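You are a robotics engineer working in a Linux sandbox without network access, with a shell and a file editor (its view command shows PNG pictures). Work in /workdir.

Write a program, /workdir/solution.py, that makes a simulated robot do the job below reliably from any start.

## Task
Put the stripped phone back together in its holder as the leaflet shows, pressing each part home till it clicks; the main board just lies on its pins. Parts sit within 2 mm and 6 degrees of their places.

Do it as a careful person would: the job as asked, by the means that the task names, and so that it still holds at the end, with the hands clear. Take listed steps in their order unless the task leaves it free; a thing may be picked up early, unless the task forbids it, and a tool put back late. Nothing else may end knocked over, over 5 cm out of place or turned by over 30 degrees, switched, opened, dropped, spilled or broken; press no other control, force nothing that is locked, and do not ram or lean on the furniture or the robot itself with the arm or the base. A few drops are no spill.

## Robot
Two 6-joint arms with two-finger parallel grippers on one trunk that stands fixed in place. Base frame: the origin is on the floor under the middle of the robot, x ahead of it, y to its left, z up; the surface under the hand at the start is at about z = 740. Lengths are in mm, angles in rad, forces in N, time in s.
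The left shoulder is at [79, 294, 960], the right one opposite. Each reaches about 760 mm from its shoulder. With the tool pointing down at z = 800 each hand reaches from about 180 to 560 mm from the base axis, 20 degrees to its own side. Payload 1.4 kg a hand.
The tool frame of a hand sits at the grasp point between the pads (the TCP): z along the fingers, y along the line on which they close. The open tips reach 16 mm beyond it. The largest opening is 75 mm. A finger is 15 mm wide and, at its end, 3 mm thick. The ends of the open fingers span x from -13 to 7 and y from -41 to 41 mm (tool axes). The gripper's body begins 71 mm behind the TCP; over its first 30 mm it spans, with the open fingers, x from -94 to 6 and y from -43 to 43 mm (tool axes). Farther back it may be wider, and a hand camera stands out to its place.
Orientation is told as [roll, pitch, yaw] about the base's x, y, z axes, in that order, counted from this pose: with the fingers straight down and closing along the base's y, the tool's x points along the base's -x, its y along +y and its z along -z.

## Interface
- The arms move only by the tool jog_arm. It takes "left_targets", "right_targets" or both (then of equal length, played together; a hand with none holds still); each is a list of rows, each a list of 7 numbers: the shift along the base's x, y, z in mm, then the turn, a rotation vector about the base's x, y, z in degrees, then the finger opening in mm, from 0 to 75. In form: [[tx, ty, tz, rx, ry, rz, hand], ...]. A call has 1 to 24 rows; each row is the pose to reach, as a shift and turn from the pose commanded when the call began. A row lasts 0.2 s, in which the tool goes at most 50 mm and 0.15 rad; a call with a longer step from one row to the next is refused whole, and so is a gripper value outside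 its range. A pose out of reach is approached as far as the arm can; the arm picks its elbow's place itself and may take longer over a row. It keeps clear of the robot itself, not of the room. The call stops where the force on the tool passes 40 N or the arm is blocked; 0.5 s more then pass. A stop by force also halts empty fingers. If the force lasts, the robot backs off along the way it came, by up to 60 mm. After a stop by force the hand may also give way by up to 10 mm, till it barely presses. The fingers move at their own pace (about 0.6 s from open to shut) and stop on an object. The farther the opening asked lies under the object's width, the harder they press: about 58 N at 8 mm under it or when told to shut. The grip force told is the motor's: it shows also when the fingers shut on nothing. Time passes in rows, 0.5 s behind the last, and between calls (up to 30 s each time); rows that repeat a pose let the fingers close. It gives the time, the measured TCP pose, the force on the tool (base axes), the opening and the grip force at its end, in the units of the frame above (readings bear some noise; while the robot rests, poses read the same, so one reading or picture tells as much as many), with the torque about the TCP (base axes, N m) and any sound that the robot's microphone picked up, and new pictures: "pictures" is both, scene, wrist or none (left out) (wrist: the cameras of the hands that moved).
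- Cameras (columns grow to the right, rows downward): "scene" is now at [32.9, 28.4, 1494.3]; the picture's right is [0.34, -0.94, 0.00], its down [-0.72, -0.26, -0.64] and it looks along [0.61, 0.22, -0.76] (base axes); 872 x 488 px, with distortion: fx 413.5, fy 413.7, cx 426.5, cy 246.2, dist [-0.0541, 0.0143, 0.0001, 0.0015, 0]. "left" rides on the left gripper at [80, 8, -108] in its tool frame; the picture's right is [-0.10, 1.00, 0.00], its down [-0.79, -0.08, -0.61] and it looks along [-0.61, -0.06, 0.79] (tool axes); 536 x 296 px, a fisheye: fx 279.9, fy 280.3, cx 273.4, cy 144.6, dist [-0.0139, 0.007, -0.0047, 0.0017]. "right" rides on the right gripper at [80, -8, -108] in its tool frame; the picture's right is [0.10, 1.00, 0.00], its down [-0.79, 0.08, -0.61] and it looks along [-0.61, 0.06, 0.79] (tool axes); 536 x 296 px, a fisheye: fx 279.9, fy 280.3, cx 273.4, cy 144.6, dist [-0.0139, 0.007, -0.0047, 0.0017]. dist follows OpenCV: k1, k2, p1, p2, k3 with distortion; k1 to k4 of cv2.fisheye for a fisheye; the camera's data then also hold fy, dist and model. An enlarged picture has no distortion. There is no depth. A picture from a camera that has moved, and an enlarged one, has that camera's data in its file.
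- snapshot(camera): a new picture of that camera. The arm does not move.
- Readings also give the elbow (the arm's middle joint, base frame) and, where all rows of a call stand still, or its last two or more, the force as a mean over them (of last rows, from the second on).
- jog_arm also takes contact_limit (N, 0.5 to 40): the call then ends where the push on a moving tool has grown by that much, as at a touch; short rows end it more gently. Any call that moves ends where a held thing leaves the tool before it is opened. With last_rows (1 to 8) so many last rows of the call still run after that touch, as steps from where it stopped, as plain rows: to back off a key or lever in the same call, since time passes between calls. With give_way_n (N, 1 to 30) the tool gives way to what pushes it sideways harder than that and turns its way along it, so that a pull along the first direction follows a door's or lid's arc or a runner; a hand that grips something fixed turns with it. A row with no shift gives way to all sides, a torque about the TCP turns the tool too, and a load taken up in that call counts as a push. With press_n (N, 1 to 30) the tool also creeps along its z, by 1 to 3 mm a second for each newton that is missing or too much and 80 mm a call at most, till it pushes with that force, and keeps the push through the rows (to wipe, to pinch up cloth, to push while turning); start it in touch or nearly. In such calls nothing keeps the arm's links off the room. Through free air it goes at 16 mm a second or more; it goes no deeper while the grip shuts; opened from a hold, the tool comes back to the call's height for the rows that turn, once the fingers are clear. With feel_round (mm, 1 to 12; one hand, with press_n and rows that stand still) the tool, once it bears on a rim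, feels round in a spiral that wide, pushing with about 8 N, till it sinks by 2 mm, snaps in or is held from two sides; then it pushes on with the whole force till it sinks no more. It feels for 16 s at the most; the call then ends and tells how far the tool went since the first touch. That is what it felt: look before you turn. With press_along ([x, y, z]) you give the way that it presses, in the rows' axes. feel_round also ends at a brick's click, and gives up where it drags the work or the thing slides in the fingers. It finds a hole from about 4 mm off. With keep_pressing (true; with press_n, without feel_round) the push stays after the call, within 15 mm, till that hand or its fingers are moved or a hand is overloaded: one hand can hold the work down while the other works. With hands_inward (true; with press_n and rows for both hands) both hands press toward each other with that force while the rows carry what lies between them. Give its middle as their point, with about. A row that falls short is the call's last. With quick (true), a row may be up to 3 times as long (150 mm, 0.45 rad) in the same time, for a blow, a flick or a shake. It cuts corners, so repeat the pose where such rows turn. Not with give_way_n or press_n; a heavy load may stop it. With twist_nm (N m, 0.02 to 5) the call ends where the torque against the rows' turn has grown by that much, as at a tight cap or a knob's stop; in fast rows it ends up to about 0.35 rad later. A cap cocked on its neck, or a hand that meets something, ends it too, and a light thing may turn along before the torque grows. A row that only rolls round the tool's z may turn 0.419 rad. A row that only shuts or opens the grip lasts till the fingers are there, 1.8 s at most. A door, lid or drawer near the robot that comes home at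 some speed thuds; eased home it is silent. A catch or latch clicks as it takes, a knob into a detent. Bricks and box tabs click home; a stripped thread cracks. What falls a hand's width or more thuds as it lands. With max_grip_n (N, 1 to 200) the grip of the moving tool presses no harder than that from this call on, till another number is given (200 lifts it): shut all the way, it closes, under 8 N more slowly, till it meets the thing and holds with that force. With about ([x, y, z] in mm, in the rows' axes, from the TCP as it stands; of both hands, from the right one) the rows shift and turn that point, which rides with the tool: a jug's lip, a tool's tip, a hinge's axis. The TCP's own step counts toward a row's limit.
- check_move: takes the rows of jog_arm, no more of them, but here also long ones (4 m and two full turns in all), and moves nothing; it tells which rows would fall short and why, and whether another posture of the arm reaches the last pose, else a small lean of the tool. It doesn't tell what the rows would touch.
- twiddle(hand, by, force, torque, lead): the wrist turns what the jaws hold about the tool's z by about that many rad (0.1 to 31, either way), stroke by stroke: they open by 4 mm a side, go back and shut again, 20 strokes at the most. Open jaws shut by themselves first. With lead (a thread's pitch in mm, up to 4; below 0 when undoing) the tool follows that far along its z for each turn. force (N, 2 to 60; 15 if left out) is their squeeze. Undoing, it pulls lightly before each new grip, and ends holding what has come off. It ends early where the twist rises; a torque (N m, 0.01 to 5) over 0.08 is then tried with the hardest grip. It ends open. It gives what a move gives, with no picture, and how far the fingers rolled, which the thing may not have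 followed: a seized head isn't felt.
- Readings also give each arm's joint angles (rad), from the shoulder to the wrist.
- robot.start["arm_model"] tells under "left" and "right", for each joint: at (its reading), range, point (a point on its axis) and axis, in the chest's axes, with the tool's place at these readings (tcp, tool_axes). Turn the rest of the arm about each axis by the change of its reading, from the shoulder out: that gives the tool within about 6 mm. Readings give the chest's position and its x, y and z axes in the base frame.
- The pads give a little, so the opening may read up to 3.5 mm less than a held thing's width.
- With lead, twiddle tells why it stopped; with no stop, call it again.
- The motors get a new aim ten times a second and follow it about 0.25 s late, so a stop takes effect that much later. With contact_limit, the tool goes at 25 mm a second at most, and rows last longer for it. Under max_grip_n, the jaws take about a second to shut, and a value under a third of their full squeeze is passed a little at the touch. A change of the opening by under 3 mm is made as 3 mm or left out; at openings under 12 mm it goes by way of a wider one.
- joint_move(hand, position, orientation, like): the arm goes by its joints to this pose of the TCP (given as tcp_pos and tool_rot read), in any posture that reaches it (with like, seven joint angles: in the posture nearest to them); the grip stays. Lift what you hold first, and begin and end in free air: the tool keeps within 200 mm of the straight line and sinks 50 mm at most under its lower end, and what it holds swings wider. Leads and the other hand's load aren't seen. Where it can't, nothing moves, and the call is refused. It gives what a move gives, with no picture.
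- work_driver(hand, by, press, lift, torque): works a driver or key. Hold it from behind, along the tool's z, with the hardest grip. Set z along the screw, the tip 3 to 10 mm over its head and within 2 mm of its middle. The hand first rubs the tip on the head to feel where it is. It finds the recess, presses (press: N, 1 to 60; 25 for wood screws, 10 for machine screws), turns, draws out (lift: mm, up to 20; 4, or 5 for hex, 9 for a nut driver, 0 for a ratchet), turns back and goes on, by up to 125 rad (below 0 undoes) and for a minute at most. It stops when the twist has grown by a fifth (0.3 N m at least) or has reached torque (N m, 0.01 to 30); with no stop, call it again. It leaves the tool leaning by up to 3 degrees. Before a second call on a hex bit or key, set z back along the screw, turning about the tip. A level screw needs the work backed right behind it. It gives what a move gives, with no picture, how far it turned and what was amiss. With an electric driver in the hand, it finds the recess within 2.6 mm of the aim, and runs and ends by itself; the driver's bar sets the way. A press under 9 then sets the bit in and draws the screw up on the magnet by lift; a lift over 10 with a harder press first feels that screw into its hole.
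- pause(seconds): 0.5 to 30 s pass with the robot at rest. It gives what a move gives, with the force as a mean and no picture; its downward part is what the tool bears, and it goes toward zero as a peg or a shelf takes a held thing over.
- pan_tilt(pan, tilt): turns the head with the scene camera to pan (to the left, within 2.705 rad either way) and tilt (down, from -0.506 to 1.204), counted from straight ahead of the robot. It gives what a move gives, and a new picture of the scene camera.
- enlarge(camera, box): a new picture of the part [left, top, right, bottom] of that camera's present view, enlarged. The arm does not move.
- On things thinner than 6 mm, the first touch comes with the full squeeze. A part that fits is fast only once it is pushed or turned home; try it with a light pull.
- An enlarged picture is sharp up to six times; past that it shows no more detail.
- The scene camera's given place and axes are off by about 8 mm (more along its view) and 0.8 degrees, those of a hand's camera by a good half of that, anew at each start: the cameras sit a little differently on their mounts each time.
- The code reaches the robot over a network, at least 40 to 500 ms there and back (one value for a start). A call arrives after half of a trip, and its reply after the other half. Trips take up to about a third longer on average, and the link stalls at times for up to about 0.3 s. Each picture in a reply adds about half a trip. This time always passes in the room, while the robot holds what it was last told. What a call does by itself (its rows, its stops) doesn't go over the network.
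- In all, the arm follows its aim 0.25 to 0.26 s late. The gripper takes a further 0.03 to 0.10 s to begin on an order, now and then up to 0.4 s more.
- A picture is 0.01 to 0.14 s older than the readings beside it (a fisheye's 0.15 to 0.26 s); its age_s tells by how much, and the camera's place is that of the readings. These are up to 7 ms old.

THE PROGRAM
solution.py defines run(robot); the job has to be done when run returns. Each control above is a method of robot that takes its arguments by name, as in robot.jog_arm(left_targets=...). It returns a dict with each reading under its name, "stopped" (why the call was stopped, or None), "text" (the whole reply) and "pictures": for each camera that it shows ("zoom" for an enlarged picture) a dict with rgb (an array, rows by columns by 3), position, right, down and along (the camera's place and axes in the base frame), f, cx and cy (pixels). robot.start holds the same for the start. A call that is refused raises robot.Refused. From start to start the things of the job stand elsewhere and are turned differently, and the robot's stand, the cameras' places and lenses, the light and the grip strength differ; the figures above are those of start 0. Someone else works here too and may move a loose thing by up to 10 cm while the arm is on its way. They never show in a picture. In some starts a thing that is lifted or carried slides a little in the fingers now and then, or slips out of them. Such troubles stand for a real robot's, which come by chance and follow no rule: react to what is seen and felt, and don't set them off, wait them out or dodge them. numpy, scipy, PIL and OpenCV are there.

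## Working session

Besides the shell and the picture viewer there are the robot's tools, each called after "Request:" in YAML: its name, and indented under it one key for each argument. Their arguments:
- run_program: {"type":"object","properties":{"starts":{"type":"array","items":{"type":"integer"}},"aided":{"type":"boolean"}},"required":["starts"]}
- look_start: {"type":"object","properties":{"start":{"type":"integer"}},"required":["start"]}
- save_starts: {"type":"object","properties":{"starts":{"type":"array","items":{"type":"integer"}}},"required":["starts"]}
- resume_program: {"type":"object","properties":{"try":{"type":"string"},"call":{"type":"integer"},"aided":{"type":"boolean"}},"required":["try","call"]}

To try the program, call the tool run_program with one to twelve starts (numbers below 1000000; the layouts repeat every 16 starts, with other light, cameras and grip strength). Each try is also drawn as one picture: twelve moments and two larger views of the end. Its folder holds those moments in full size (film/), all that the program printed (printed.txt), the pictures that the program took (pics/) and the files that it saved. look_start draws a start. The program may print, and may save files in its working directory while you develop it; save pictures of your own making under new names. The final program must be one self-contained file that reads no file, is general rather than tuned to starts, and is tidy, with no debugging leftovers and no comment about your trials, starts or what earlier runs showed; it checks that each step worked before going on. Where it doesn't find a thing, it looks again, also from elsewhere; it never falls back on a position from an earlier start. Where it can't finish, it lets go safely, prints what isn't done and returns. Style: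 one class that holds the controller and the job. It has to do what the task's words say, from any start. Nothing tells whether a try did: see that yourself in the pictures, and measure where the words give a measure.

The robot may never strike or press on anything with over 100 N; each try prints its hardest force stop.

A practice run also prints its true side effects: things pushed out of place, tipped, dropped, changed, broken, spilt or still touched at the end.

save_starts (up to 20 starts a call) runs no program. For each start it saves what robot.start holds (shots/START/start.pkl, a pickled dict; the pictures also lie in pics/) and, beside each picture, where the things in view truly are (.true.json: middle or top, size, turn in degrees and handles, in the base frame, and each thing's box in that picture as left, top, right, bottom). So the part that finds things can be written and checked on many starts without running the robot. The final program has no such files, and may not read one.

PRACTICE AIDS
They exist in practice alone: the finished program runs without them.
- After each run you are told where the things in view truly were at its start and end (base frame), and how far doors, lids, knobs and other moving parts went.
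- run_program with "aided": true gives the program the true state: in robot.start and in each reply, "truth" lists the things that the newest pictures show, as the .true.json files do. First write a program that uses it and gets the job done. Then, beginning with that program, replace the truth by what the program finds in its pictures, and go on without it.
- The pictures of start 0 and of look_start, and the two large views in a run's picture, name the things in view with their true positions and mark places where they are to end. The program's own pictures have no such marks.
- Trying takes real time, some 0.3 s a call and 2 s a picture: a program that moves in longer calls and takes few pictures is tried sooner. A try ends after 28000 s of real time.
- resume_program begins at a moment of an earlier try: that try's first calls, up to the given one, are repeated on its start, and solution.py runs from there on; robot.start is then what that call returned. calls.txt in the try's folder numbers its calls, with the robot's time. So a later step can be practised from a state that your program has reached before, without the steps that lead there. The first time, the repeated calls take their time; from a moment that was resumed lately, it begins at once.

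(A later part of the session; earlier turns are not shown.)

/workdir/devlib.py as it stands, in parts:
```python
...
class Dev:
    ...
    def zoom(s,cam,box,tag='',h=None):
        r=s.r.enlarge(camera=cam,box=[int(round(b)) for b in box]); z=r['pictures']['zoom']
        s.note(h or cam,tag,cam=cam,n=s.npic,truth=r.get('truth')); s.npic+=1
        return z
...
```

View /workdir/pics/v1.png

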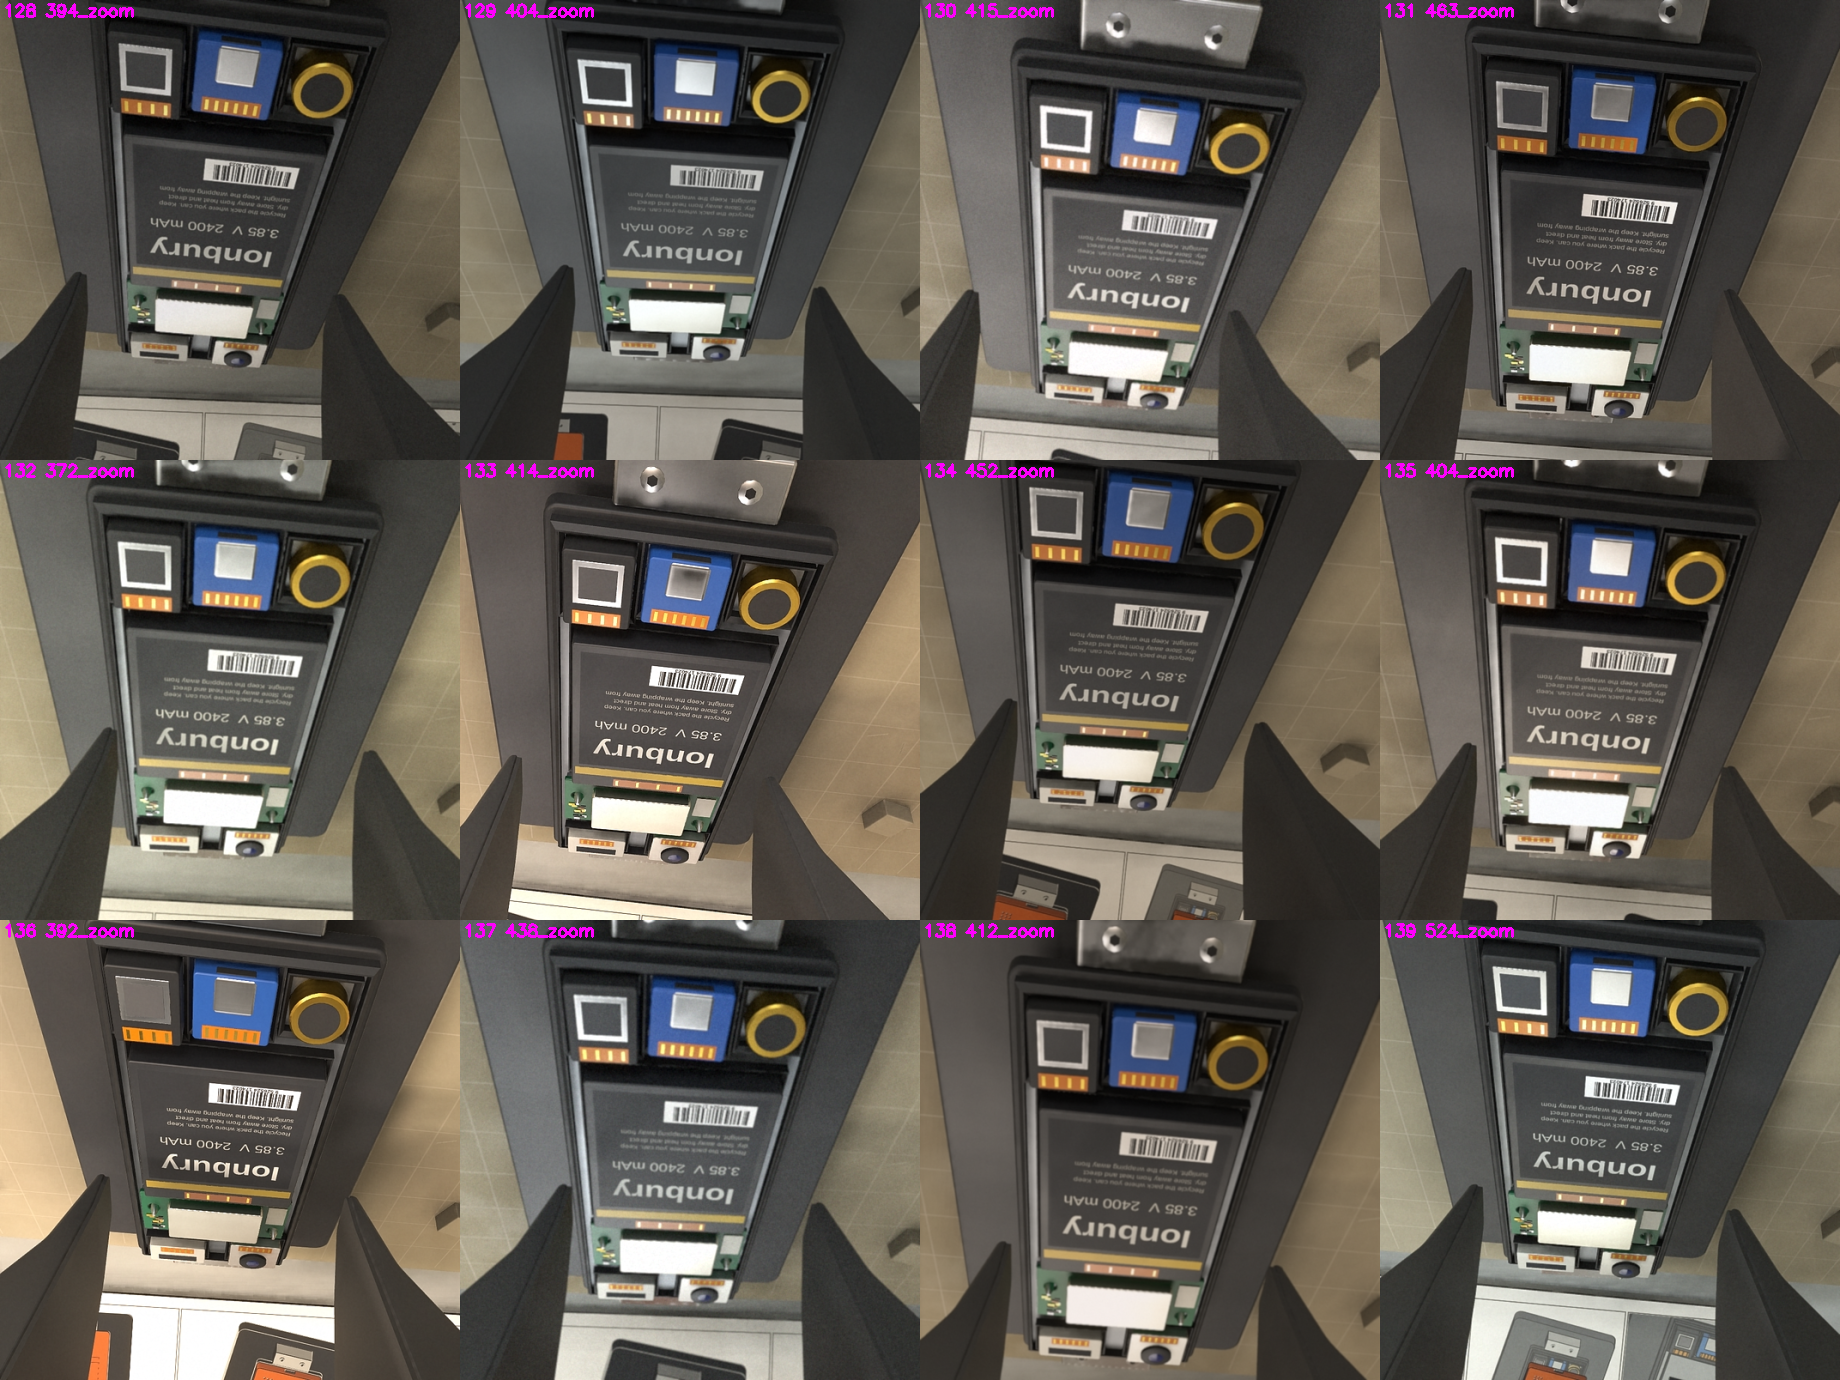

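View /workdir/pics/v2.png

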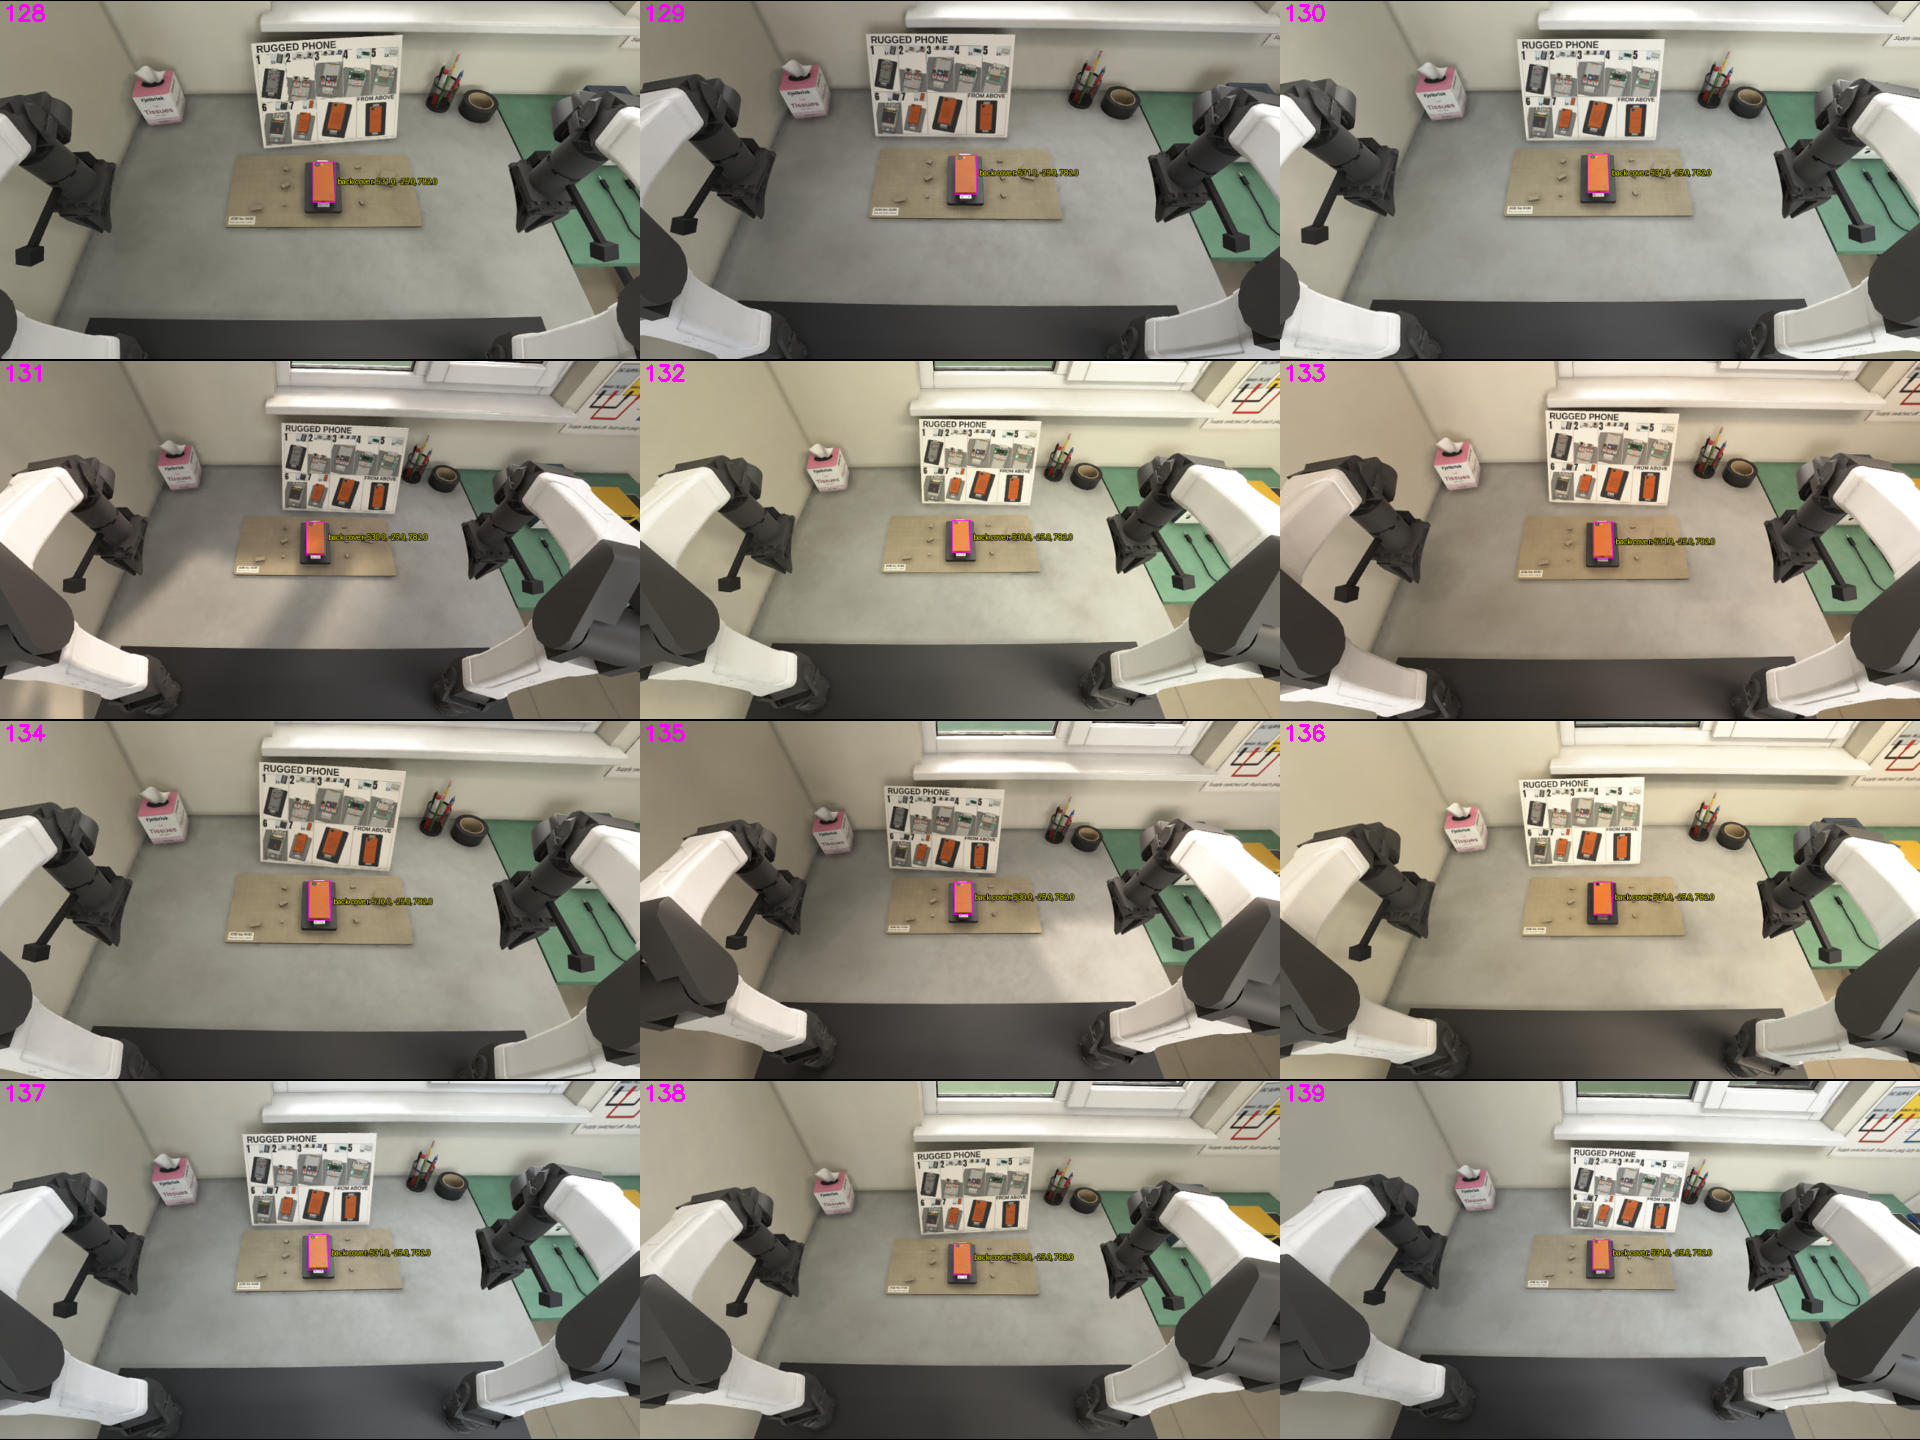

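View /workdir/pics/v.png

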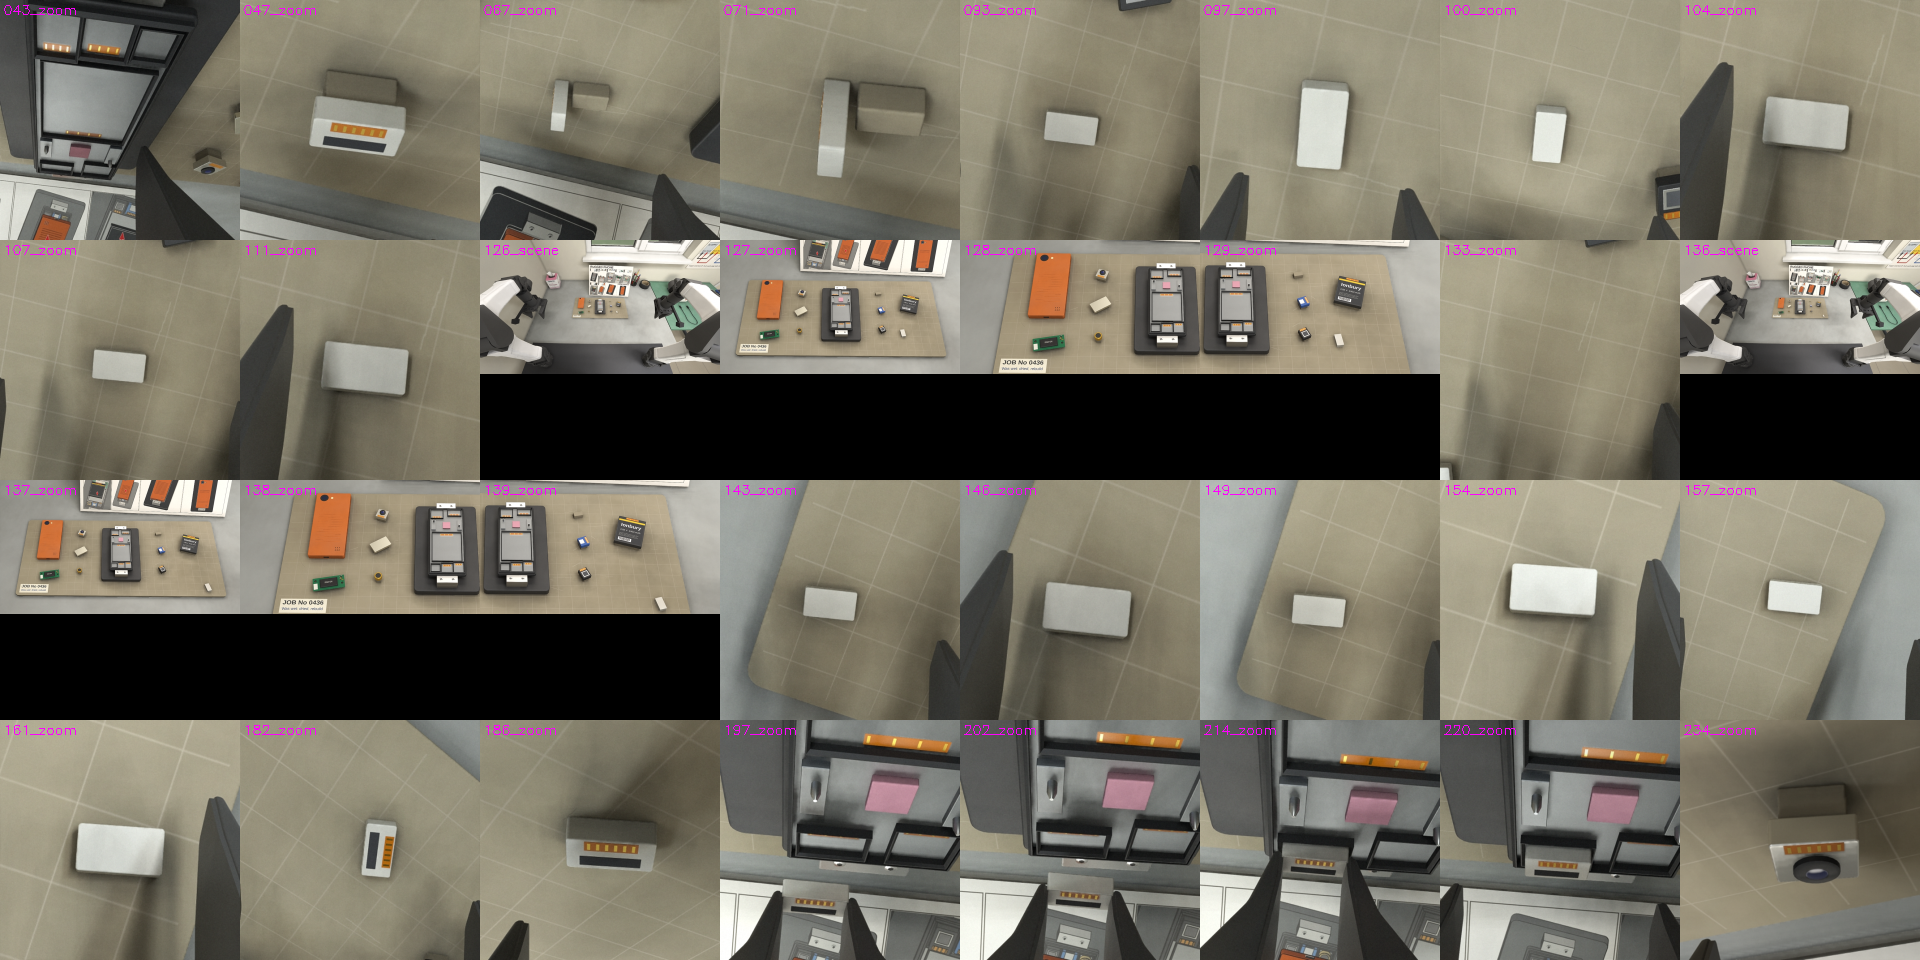

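Request:
run_program:
  starts: [140,141,142,143,144,145,146,147,148,149,150,151]

```text
start 140: the program ran to its end; ended at 734 s after 525 calls; force stops 0; side effects: none; picture: runs/059_start140/film.png
truly, at the start (base frame, mm): main board middle [464.0, 155.0, 756.0], turned -80.0 degrees; processor shield middle [535.0, 80.0, 756.0], turned -58.0 degrees; camera unit middle [595.0, 80.0, 758.0], turned -108.0 degrees; earpiece unit middle [600.0, -130.0, 757.0], turned -78.0 degrees; charging port unit middle [540.0, -133.0, 757.0], turned -160.0 degrees; loudspeaker unit middle [480.0, -130.0, 757.0], turned -65.0 degrees; vibration motor middle [475.0, 80.0, 757.0], turned -90.0 degrees; slim battery middle [560.0, -210.0, 757.0], turned -106.0 degrees; back cover middle [578.0, 165.0, 751.0], turned -90.0 degrees; clamped phone frame middle [530.0, -25.0, 765.0], turned -90.0 degrees; beige job board middle [530.0, -25.0, 748.0], turned -90.0 degrees
truly, at the end (base frame, mm): main board middle [559.0, -25.0, 781.0], turned -90.0 degrees; processor shield middle [559.0, -25.0, 783.0], turned -90.0 degrees; camera unit middle [582.0, -10.0, 781.0], turned -90.0 degrees; loudspeaker unit middle [480.0, -43.0, 780.0], turned -90.0 degrees; vibration motor middle [479.0, -8.0, 780.0], turned -89.0 degrees; slim battery middle [518.0, -25.0, 781.0], turned -90.0 degrees; back cover middle [531.0, -25.0, 782.0], turned -90.0 degrees
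With the shield: it is not clear how it sits in the fingers.
The phone is back together.

start 141: the program ran to its end; ended at 680 s after 470 calls; force stops 0; side effects: none; picture: runs/059_start141/film.png
truly, at the start (base frame, mm): main board middle [464.0, 155.0, 756.0], turned -80.0 degrees; processor shield middle [535.0, 80.0, 756.0], turned -58.0 degrees; camera unit middle [595.0, 80.0, 758.0], turned -108.0 degrees; earpiece unit middle [600.0, -130.0, 757.0], turned -78.0 degrees; charging port unit middle [540.0, -133.0, 757.0], turned -160.0 degrees; loudspeaker unit middle [480.0, -130.0, 757.0], turned -65.0 degrees; vibration motor middle [475.0, 80.0, 757.0], turned -90.0 degrees; slim battery middle [560.0, -210.0, 757.0], turned -106.0 degrees; back cover middle [572.0, 181.0, 751.0], turned 83.0 degrees; clamped phone frame middle [530.0, -25.0, 765.0], turned -90.0 degrees; beige job board middle [530.0, -25.0, 748.0], turned -90.0 degrees
truly, at the end (base frame, mm): main board middle [559.0, -26.0, 781.0], turned -90.0 degrees; processor shield middle [559.0, -26.0, 783.0], turned -92.0 degrees; camera unit middle [581.0, -10.0, 781.0], turned -90.0 degrees; charging port unit middle [478.0, -25.0, 780.0], turned -91.0 degrees; loudspeaker unit middle [479.0, -43.0, 780.0], turned -90.0 degrees; vibration motor middle [478.0, -8.0, 780.0], turned -93.0 degrees; slim battery middle [517.0, -25.0, 781.0], turned -89.0 degrees; back cover middle [530.0, -25.0, 782.0], turned -90.0 degrees
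The phone is back together.

start 142: the program ran to its end; ended at 762 s after 472 calls; force stops 0; side effects: none; picture: runs/059_start142/film.png
truly, at the start (base frame, mm): main board middle [464.0, 105.0, 756.0], turned -80.0 degrees; processor shield middle [535.0, 30.0, 756.0], turned -58.0 degrees; camera unit middle [595.0, 30.0, 758.0], turned -108.0 degrees; earpiece unit middle [600.0, -180.0, 757.0], turned -78.0 degrees; charging port unit middle [540.0, -183.0, 757.0], turned -160.0 degrees; loudspeaker unit middle [480.0, -180.0, 757.0], turned -65.0 degrees; vibration motor middle [475.0, 30.0, 757.0], turned -90.0 degrees; slim battery middle [560.0, -260.0, 757.0], turned -106.0 degrees; back cover middle [547.0, 130.0, 751.0], turned -14.0 degrees; clamped phone frame middle [530.0, -75.0, 765.0], turned -90.0 degrees; beige job board middle [530.0, -75.0, 748.0], turned -90.0 degrees
truly, at the end (base frame, mm): main board middle [559.0, -74.0, 781.0], turned -90.0 degrees; processor shield middle [559.0, -74.0, 783.0], turned -90.0 degrees; camera unit middle [582.0, -60.0, 781.0], turned -90.0 degrees; loudspeaker unit middle [480.0, -92.0, 780.0], turned -89.0 degrees; slim battery middle [518.0, -75.0, 781.0], turned -90.0 degrees; back cover middle [531.0, -75.0, 782.0], turned -90.0 degrees; clamped phone frame middle [531.0, -75.0, 765.0], turned -90.0 degrees; beige job board middle [530.0, -75.0, 748.0], turned -90.0 degrees
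The phone is back together.

start 143: the program ran to its end; ended at 815 s after 454 calls; force stops 0; side effects: none; picture: runs/059_start143/film.png
truly, at the start (base frame, mm): main board middle [464.0, 155.0, 756.0], turned -80.0 degrees; processor shield middle [535.0, 80.0, 756.0], turned -58.0 degrees; camera unit middle [595.0, 80.0, 758.0], turned -108.0 degrees; earpiece unit middle [600.0, -130.0, 757.0], turned -78.0 degrees; charging port unit middle [540.0, -133.0, 757.0], turned -160.0 degrees; loudspeaker unit middle [480.0, -130.0, 757.0], turned -65.0 degrees; vibration motor middle [475.0, 80.0, 757.0], turned -90.0 degrees; slim battery middle [560.0, -210.0, 757.0], turned -106.0 degrees; back cover middle [560.0, 176.0, 751.0], turned -90.0 degrees; clamped phone frame middle [530.0, -25.0, 765.0], turned -90.0 degrees; beige job board middle [530.0, -25.0, 748.0], turned -90.0 degrees
truly, at the end (base frame, mm): main board middle [559.0, -25.0, 781.0], turned -90.0 degrees; earpiece unit middle [584.0, -38.0, 780.0], turned -90.0 degrees; charging port unit middle [479.0, -25.0, 780.0], turned -91.0 degrees; loudspeaker unit middle [480.0, -42.0, 780.0], turned -88.0 degrees; vibration motor middle [479.0, -8.0, 780.0], turned -88.0 degrees; slim battery middle [518.0, -25.0, 781.0], turned -90.0 degrees; back cover middle [531.0, -25.0, 782.0], turned -90.0 degrees
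The phone is back together.

start 144: the program ran to its end; ended at 604 s after 419 calls; force stops 0; side effects: none; picture: runs/059_start144/film.png
truly, at the start (base frame, mm): main board middle [464.0, 155.0, 756.0], turned -80.0 degrees; processor shield middle [535.0, 80.0, 756.0], turned -58.0 degrees; camera unit middle [595.0, 80.0, 758.0], turned -108.0 degrees; earpiece unit middle [600.0, -130.0, 757.0], turned -78.0 degrees; charging port unit middle [540.0, -133.0, 757.0], turned -160.0 degrees; loudspeaker unit middle [480.0, -130.0, 757.0], turned -65.0 degrees; vibration motor middle [475.0, 80.0, 757.0], turned -90.0 degrees; slim battery middle [560.0, -210.0, 757.0], turned -106.0 degrees; back cover middle [578.0, 165.0, 751.0], turned -90.0 degrees; clamped phone frame middle [530.0, -25.0, 765.0], turned -90.0 degrees; beige job board middle [530.0, -25.0, 748.0], turned -90.0 degrees
truly, at the end (base frame, mm): main board middle [559.0, -25.0, 781.0], turned -90.0 degrees; processor shield middle [559.0, -25.0, 783.0], turned -88.0 degrees; camera unit middle [582.0, -10.0, 781.0], turned -90.0 degrees; charging port unit middle [479.0, -25.0, 780.0], turned -90.0 degrees; loudspeaker unit middle [480.0, -42.0, 780.0], turned -91.0 degrees; vibration motor middle [479.0, -8.0, 780.0], turned -88.0 degrees; slim battery middle [518.0, -25.0, 781.0], turned -90.0 degrees; back cover middle [531.0, -25.0, 782.0], turned -90.0 degrees
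The phone is back together.

start 145: the program ran to its end; ended at 775 s after 398 calls; force stops 0; side effects: none; picture: runs/059_start145/film.png
truly, at the start (base frame, mm): main board middle [464.0, 155.0, 756.0], turned -80.0 degrees; processor shield middle [535.0, 80.0, 756.0], turned -58.0 degrees; camera unit middle [595.0, 80.0, 758.0], turned -108.0 degrees; earpiece unit middle [600.0, -130.0, 757.0], turned -78.0 degrees; charging port unit middle [540.0, -133.0, 757.0], turned -160.0 degrees; loudspeaker unit middle [480.0, -130.0, 757.0], turned -65.0 degrees; vibration motor middle [475.0, 80.0, 757.0], turned -90.0 degrees; slim battery middle [560.0, -210.0, 757.0], turned -106.0 degrees; back cover middle [578.0, 165.0, 751.0], turned -90.0 degrees; clamped phone frame middle [530.0, -25.0, 765.0], turned -90.0 degrees; beige job board middle [530.0, -25.0, 748.0], turned -90.0 degrees
truly, at the end (base frame, mm): main board middle [559.0, -25.0, 781.0], turned -90.0 degrees; processor shield middle [559.0, -25.0, 783.0], turned -89.0 degrees; camera unit middle [582.0, -10.0, 781.0], turned -90.0 degrees; loudspeaker unit middle [480.0, -43.0, 780.0], turned -90.0 degrees; vibration motor middle [479.0, -8.0, 780.0], turned -88.0 degrees; slim battery middle [518.0, -25.0, 781.0], turned -90.0 degrees; back cover middle [531.0, -25.0, 782.0], turned -90.0 degrees
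The phone is back together.

start 146: the program ran to its end; ended at 693 s after 425 calls; force stops 0; side effects: none; picture: runs/059_start146/film.png
truly, at the start (base frame, mm): main board middle [464.0, 155.0, 756.0], turned -80.0 degrees; processor shield middle [535.0, 80.0, 756.0], turned -58.0 degrees; camera unit middle [595.0, 80.0, 758.0], turned -108.0 degrees; earpiece unit middle [600.0, -130.0, 757.0], turned -78.0 degrees; charging port unit middle [540.0, -133.0, 757.0], turned -160.0 degrees; loudspeaker unit middle [480.0, -130.0, 757.0], turned -65.0 degrees; vibration motor middle [475.0, 80.0, 757.0], turned -90.0 degrees; slim battery middle [560.0, -210.0, 757.0], turned -106.0 degrees; back cover middle [578.0, 165.0, 751.0], turned -90.0 degrees; clamped phone frame middle [530.0, -25.0, 765.0], turned -90.0 degrees; beige job board middle [530.0, -25.0, 748.0], turned -90.0 degrees
truly, at the end (base frame, mm): main board middle [559.0, -25.0, 781.0], turned -90.0 degrees; processor shield middle [559.0, -25.0, 783.0], turned -91.0 degrees; camera unit middle [582.0, -10.0, 781.0], turned -90.0 degrees; charging port unit middle [479.0, -25.0, 780.0], turned -90.0 degrees; loudspeaker unit middle [480.0, -42.0, 780.0], turned -91.0 degrees; vibration motor middle [479.0, -7.0, 780.0], turned -92.0 degrees; slim battery middle [518.0, -25.0, 781.0], turned -90.0 degrees; back cover middle [531.0, -25.0, 782.0], turned -90.0 degrees
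The phone is back together.

start 147: the program ran to its end; ended at 626 s after 426 calls; force stops 0; side effects: none; picture: runs/059_start147/film.png
truly, at the start (base frame, mm): main board middle [464.0, 155.0, 756.0], turned -80.0 degrees; processor shield middle [535.0, 80.0, 756.0], turned -58.0 degrees; camera unit middle [595.0, 80.0, 758.0], turned -108.0 degrees; earpiece unit middle [600.0, -130.0, 757.0], turned -78.0 degrees; charging port unit middle [540.0, -133.0, 757.0], turned -160.0 degrees; loudspeaker unit middle [480.0, -130.0, 757.0], turned -65.0 degrees; vibration motor middle [475.0, 80.0, 757.0], turned -90.0 degrees; slim battery middle [560.0, -210.0, 757.0], turned -106.0 degrees; back cover middle [578.0, 165.0, 751.0], turned -90.0 degrees; clamped phone frame middle [530.0, -25.0, 765.0], turned -90.0 degrees; beige job board middle [530.0, -25.0, 748.0], turned -90.0 degrees
truly, at the end (base frame, mm): main board middle [559.0, -26.0, 781.0], turned -90.0 degrees; processor shield middle [559.0, -26.0, 783.0], turned -91.0 degrees; camera unit middle [581.0, -10.0, 781.0], turned -90.0 degrees; earpiece unit middle [584.0, -38.0, 780.0], turned -90.0 degrees; charging port unit middle [478.0, -25.0, 780.0], turned -90.0 degrees; loudspeaker unit middle [479.0, -43.0, 780.0], turned -89.0 degrees; slim battery middle [517.0, -25.0, 781.0], turned -90.0 degrees; back cover middle [530.0, -25.0, 782.0], turned -90.0 degrees
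The phone is back together.

start 148: the program ran to its end; ended at 668 s after 405 calls; force stops 0; side effects: none; picture: runs/059_start148/film.png
truly, at the start (base frame, mm): main board middle [464.0, 155.0, 756.0], turned -80.0 degrees; processor shield middle [535.0, 80.0, 756.0], turned -58.0 degrees; camera unit middle [595.0, 80.0, 758.0], turned -108.0 degrees; earpiece unit middle [600.0, -130.0, 757.0], turned -78.0 degrees; charging port unit middle [540.0, -133.0, 757.0], turned -160.0 degrees; loudspeaker unit middle [480.0, -130.0, 757.0], turned -65.0 degrees; vibration motor middle [475.0, 80.0, 757.0], turned -90.0 degrees; slim battery middle [560.0, -210.0, 757.0], turned -106.0 degrees; back cover middle [578.0, 165.0, 751.0], turned -90.0 degrees; clamped phone frame middle [530.0, -25.0, 765.0], turned -90.0 degrees; beige job board middle [530.0, -25.0, 748.0], turned -90.0 degrees
truly, at the end (base frame, mm): main board middle [559.0, -25.0, 781.0], turned -90.0 degrees; processor shield middle [559.0, -25.0, 783.0], turned -90.0 degrees; camera unit middle [582.0, -10.0, 781.0], turned -90.0 degrees; earpiece unit middle [584.0, -38.0, 780.0], turned -91.0 degrees; charging port unit middle [479.0, -25.0, 780.0], turned -91.0 degrees; loudspeaker unit middle [480.0, -42.0, 780.0], turned -89.0 degrees; vibration motor middle [479.0, -8.0, 780.0], turned -92.0 degrees; slim battery middle [518.0, -25.0, 781.0], turned -90.0 degrees; back cover middle [531.0, -25.0, 782.0], turned -90.0 degrees
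The phone is back together.

start 149: the program ran to its end; ended at 675 s after 442 calls; force stops 0; side effects: none; picture: runs/059_start149/film.png
truly, at the start (base frame, mm): main board middle [464.0, 155.0, 756.0], turned -80.0 degrees; processor shield middle [535.0, 80.0, 756.0], turned -58.0 degrees; camera unit middle [595.0, 80.0, 758.0], turned -108.0 degrees; earpiece unit middle [600.0, -130.0, 757.0], turned -78.0 degrees; charging port unit middle [540.0, -133.0, 757.0], turned -160.0 degrees; loudspeaker unit middle [480.0, -130.0, 757.0], turned -65.0 degrees; vibration motor middle [475.0, 80.0, 757.0], turned -90.0 degrees; slim battery middle [560.0, -210.0, 757.0], turned -106.0 degrees; back cover middle [578.0, 165.0, 751.0], turned -90.0 degrees; clamped phone frame middle [530.0, -25.0, 765.0], turned -90.0 degrees; beige job board middle [530.0, -25.0, 748.0], turned -90.0 degrees
truly, at the end (base frame, mm): main board middle [559.0, -26.0, 781.0], turned -90.0 degrees; processor shield middle [559.0, -26.0, 783.0], turned -89.0 degrees; camera unit middle [582.0, -10.0, 781.0], turned -90.0 degrees; loudspeaker unit middle [480.0, -43.0, 780.0], turned -89.0 degrees; vibration motor middle [479.0, -8.0, 780.0], turned -89.0 degrees; slim battery middle [518.0, -25.0, 781.0], turned -90.0 degrees; back cover middle [531.0, -25.0, 782.0], turned -90.0 degrees
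With the shield: it is not clear how it sits in the fingers.
With the shield: it is not clear how it sits in the fingers.
The phone is back together.

start 150: the program ran to its end; ended at 613 s after 413 calls; force stops 0; side effects: none; picture: runs/059_start150/film.png
truly, at the start (base frame, mm): main board middle [464.0, 155.0, 756.0], turned -80.0 degrees; processor shield middle [535.0, 80.0, 756.0], turned -58.0 degrees; camera unit middle [595.0, 80.0, 758.0], turned -108.0 degrees; earpiece unit middle [600.0, -130.0, 757.0], turned -78.0 degrees; charging port unit middle [540.0, -133.0, 757.0], turned -160.0 degrees; loudspeaker unit middle [480.0, -130.0, 757.0], turned -65.0 degrees; vibration motor middle [475.0, 80.0, 757.0], turned -90.0 degrees; slim battery middle [560.0, -210.0, 757.0], turned -106.0 degrees; back cover middle [578.0, 165.0, 751.0], turned -90.0 degrees; clamped phone frame middle [530.0, -25.0, 765.0], turned -90.0 degrees; beige job board middle [530.0, -25.0, 748.0], turned -90.0 degrees
truly, at the end (base frame, mm): main board middle [559.0, -25.0, 781.0], turned -90.0 degrees; earpiece unit middle [584.0, -38.0, 780.0], turned -90.0 degrees; charging port unit middle [478.0, -25.0, 780.0], turned -90.0 degrees; loudspeaker unit middle [479.0, -42.0, 780.0], turned -90.0 degrees; slim battery middle [517.0, -25.0, 781.0], turned -90.0 degrees; back cover middle [530.0, -25.0, 782.0], turned -90.0 degrees
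The phone is back together.

start 151: the program ran to its end; ended at 649 s after 417 calls; force stops 0; side effects: none; picture: runs/059_start151/film.png
truly, at the start (base frame, mm): main board middle [464.0, 155.0, 756.0], turned -80.0 degrees; processor shield middle [535.0, 80.0, 756.0], turned -58.0 degrees; camera unit middle [595.0, 80.0, 758.0], turned -108.0 degrees; earpiece unit middle [600.0, -130.0, 757.0], turned -78.0 degrees; charging port unit middle [540.0, -133.0, 757.0], turned -160.0 degrees; loudspeaker unit middle [480.0, -130.0, 757.0], turned -65.0 degrees; vibration motor middle [475.0, 80.0, 757.0], turned -90.0 degrees; slim battery middle [560.0, -210.0, 757.0], turned -106.0 degrees; back cover middle [578.0, 165.0, 751.0], turned -90.0 degrees; clamped phone frame middle [530.0, -25.0, 765.0], turned -90.0 degrees; beige job board middle [530.0, -25.0, 748.0], turned -90.0 degrees
truly, at the end (base frame, mm): main board middle [559.0, -26.0, 781.0], turned -90.0 degrees; processor shield middle [559.0, -26.0, 783.0], turned -90.0 degrees; camera unit middle [582.0, -10.0, 781.0], turned -90.0 degrees; charging port unit middle [479.0, -25.0, 780.0], turned -92.0 degrees; loudspeaker unit middle [480.0, -43.0, 780.0], turned -89.0 degrees; slim battery middle [518.0, -25.0, 781.0], turned -90.0 degrees; back cover middle [531.0, -25.0, 782.0], turned -90.0 degrees
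With the back cover: it does not lie as was thought.
The phone is back together.
```

```bash
cd /workdir; python3 - <<'EOF'
import glob,cv2,numpy as np
T=[];E=[]
for r in range(140,152):
    fs=sorted(glob.glob(f'runs/059_start{r}/pics/*zoom.png'))
    def orange(f):
        h=cv2.cvtColor(cv2.imread(f),cv2.COLOR_BGR2HSV); return ((h[...,0]<13)&(h[...,1]>120)&(h[...,2]>50)).mean()
    k=len(fs)-1
    while orange(fs[k])>0.03 or orange(fs[k-1])>0.08 and orange(fs[k-2])>0.08: k-=1
    im=cv2.resize(cv2.imread(fs[k]),(420,420),interpolation=cv2.INTER_AREA)
    cv2.putText(im,f'{r} '+fs[k].split('/')[-1][:-4],(3,16),0,0.55,(255,0,255),2); T.append(im)
    f=cv2.resize(cv2.imread(f'runs/059_start{r}/film.png')[620:980,:640],None,fx=0.75,fy=0.75,interpolation=cv2.INTER_AREA); cv2.putText(f,str(r),(3,20),0,0.7,(255,0,255),2); E.append(f)
cv2.imwrite('pics/v1.png',np.vstack([np.hstack(T[i:i+4]) for i in (0,4,8)]))
cv2.imwrite('pics/v2.png',np.vstack([np.hstack(E[i:i+3]) for i in (0,3,6,9)]))
EOF
cmp solution.py solution_v12.py && cmp solution.py runs/059_start151/solution.py && echo same; grep -n -i -E "open\(|pickle|truth|debug|TODO|imwrite|start [0-9]|trial|^class |print\(" solution.py
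```

```text
same
217:def footprint(item, margin=0):
694:class Trouble(Exception):
698:class PhoneAssembly:
752:            print(f"Given up: {trouble}. Not fitted: {', '.join(name for name in PARTS if name not in self.done)}.")
754:            print("The phone is back together.")
769:                print(f"With the {name}: {trouble}.")
813:                print(f"In standing clear: {trouble}.")
873:        above = apply(levelled(place, 100), footprint(item or PARTS[name], margin))
1293:                unsupported = abs(self.clearance(apply(camera @ result.place, footprint(item)), name))
```

View /workdir/pics/v1.png

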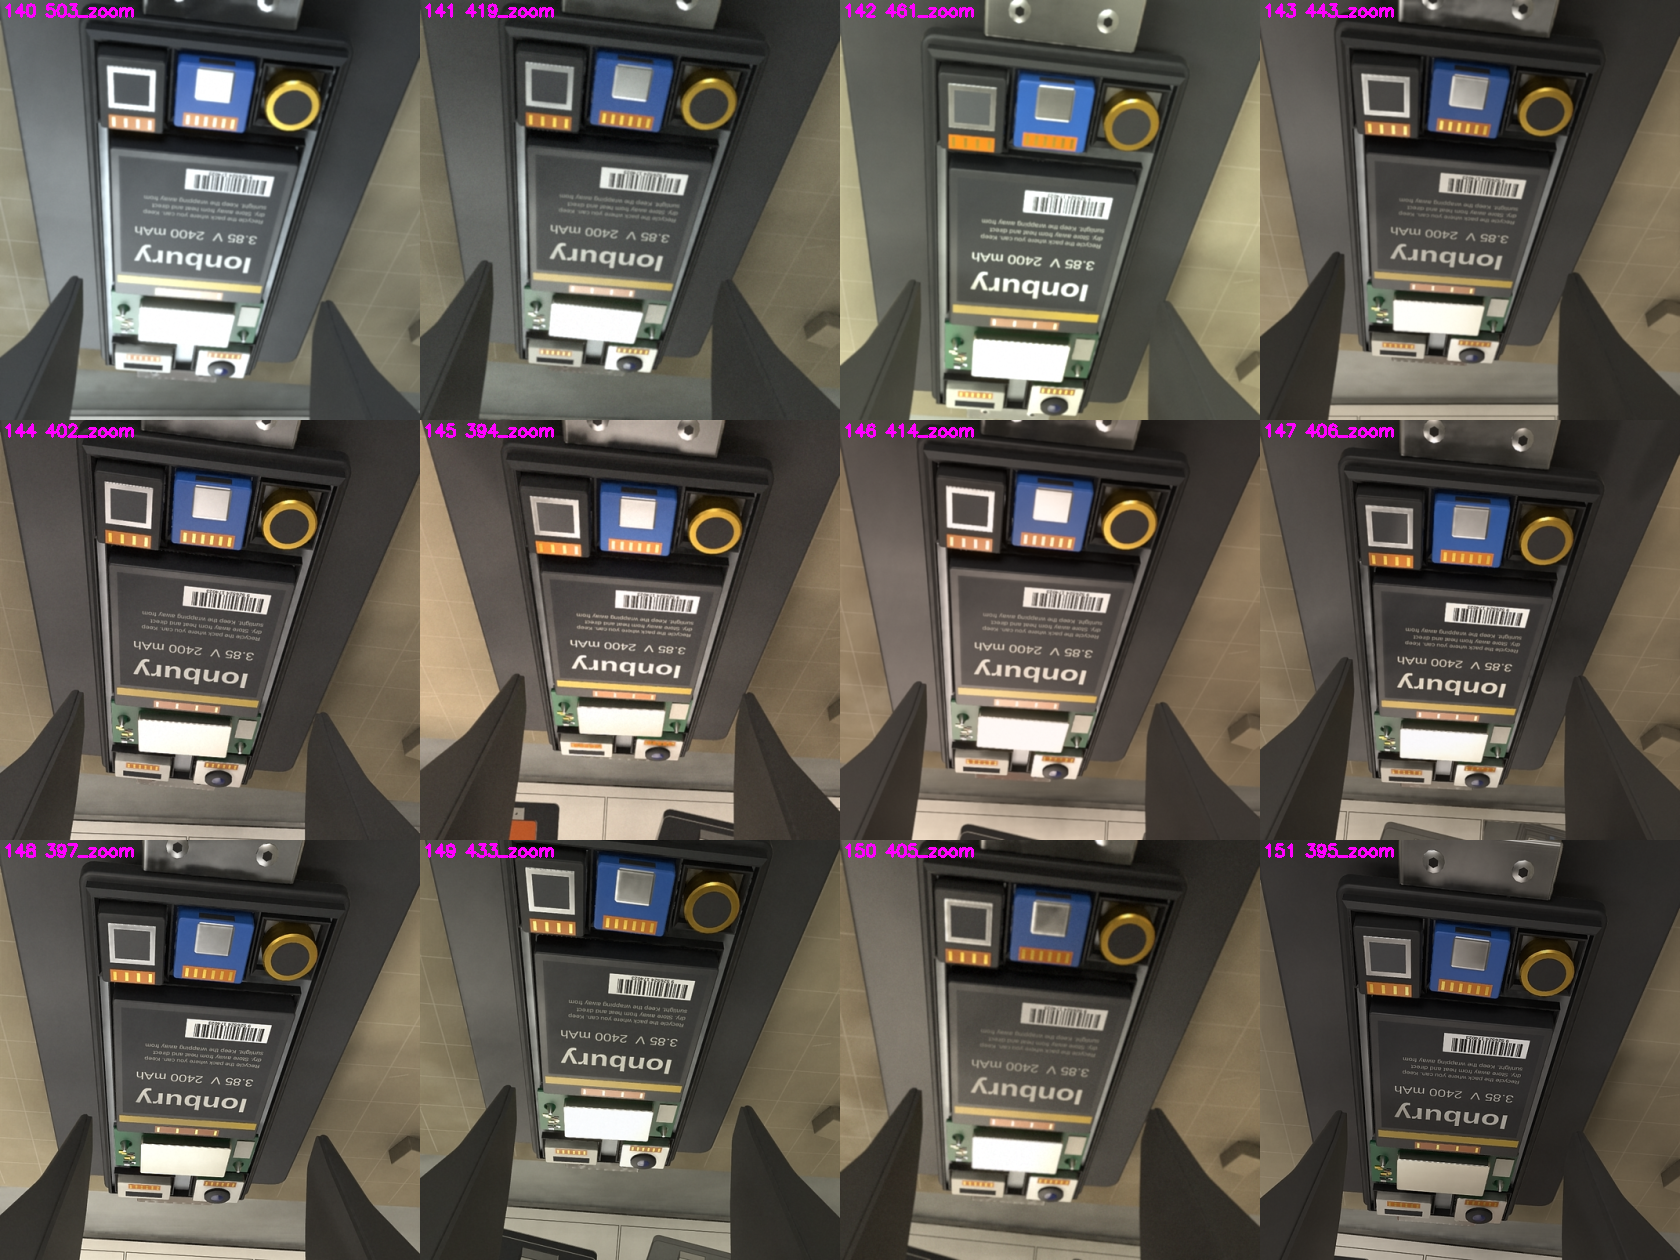

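View /workdir/pics/v2.png

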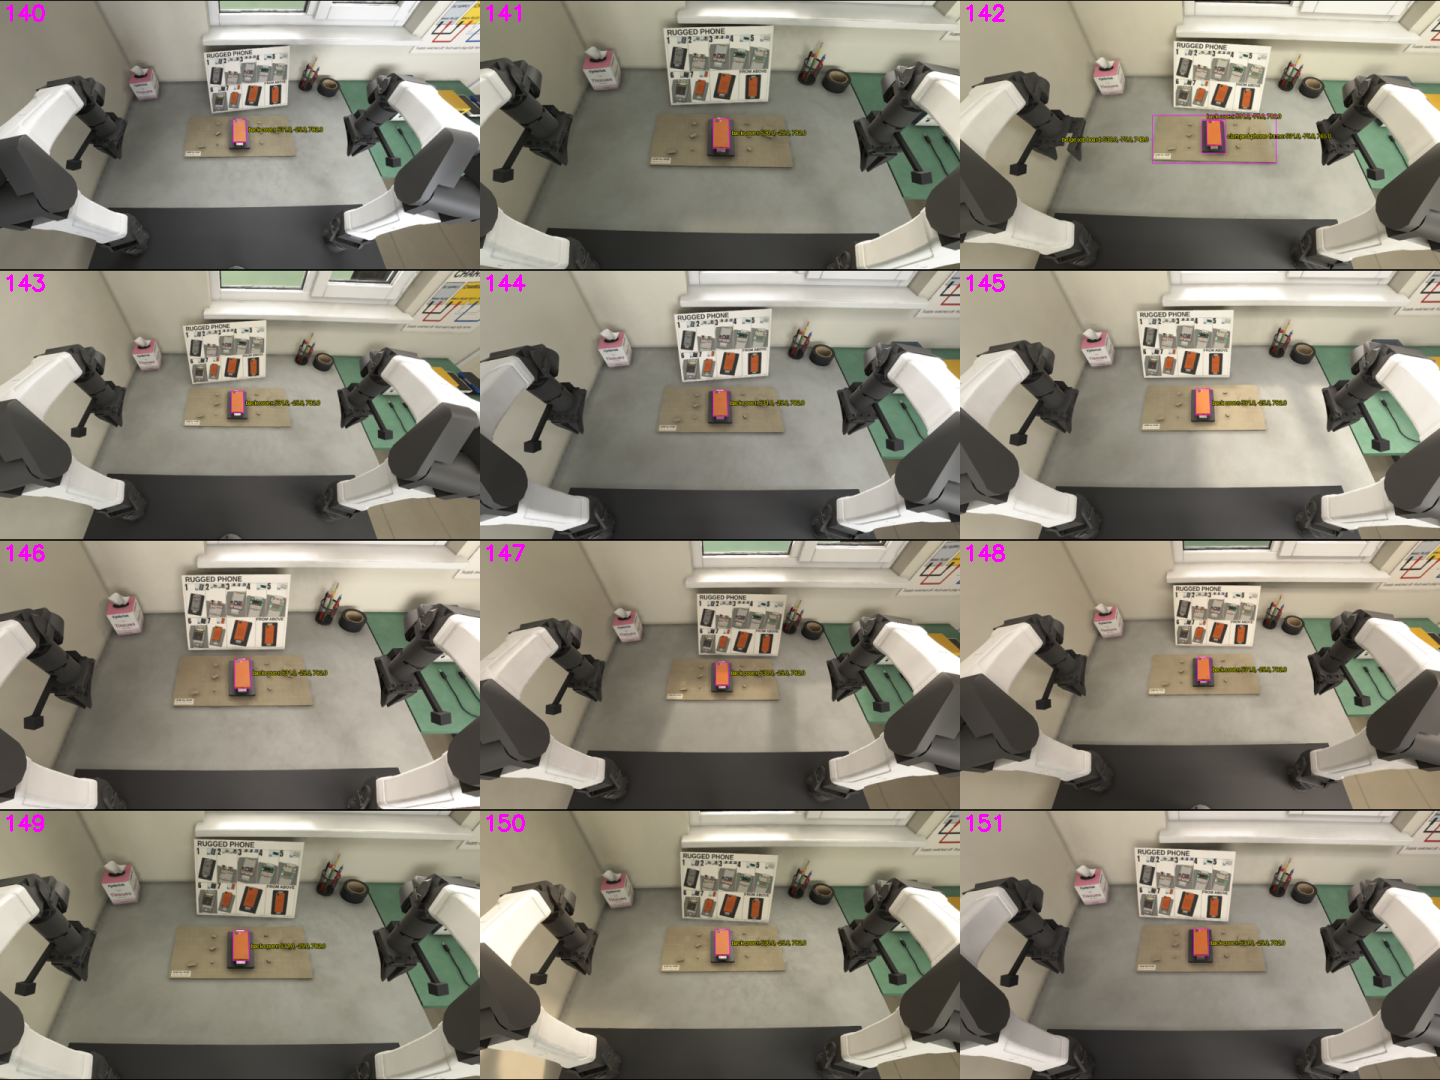

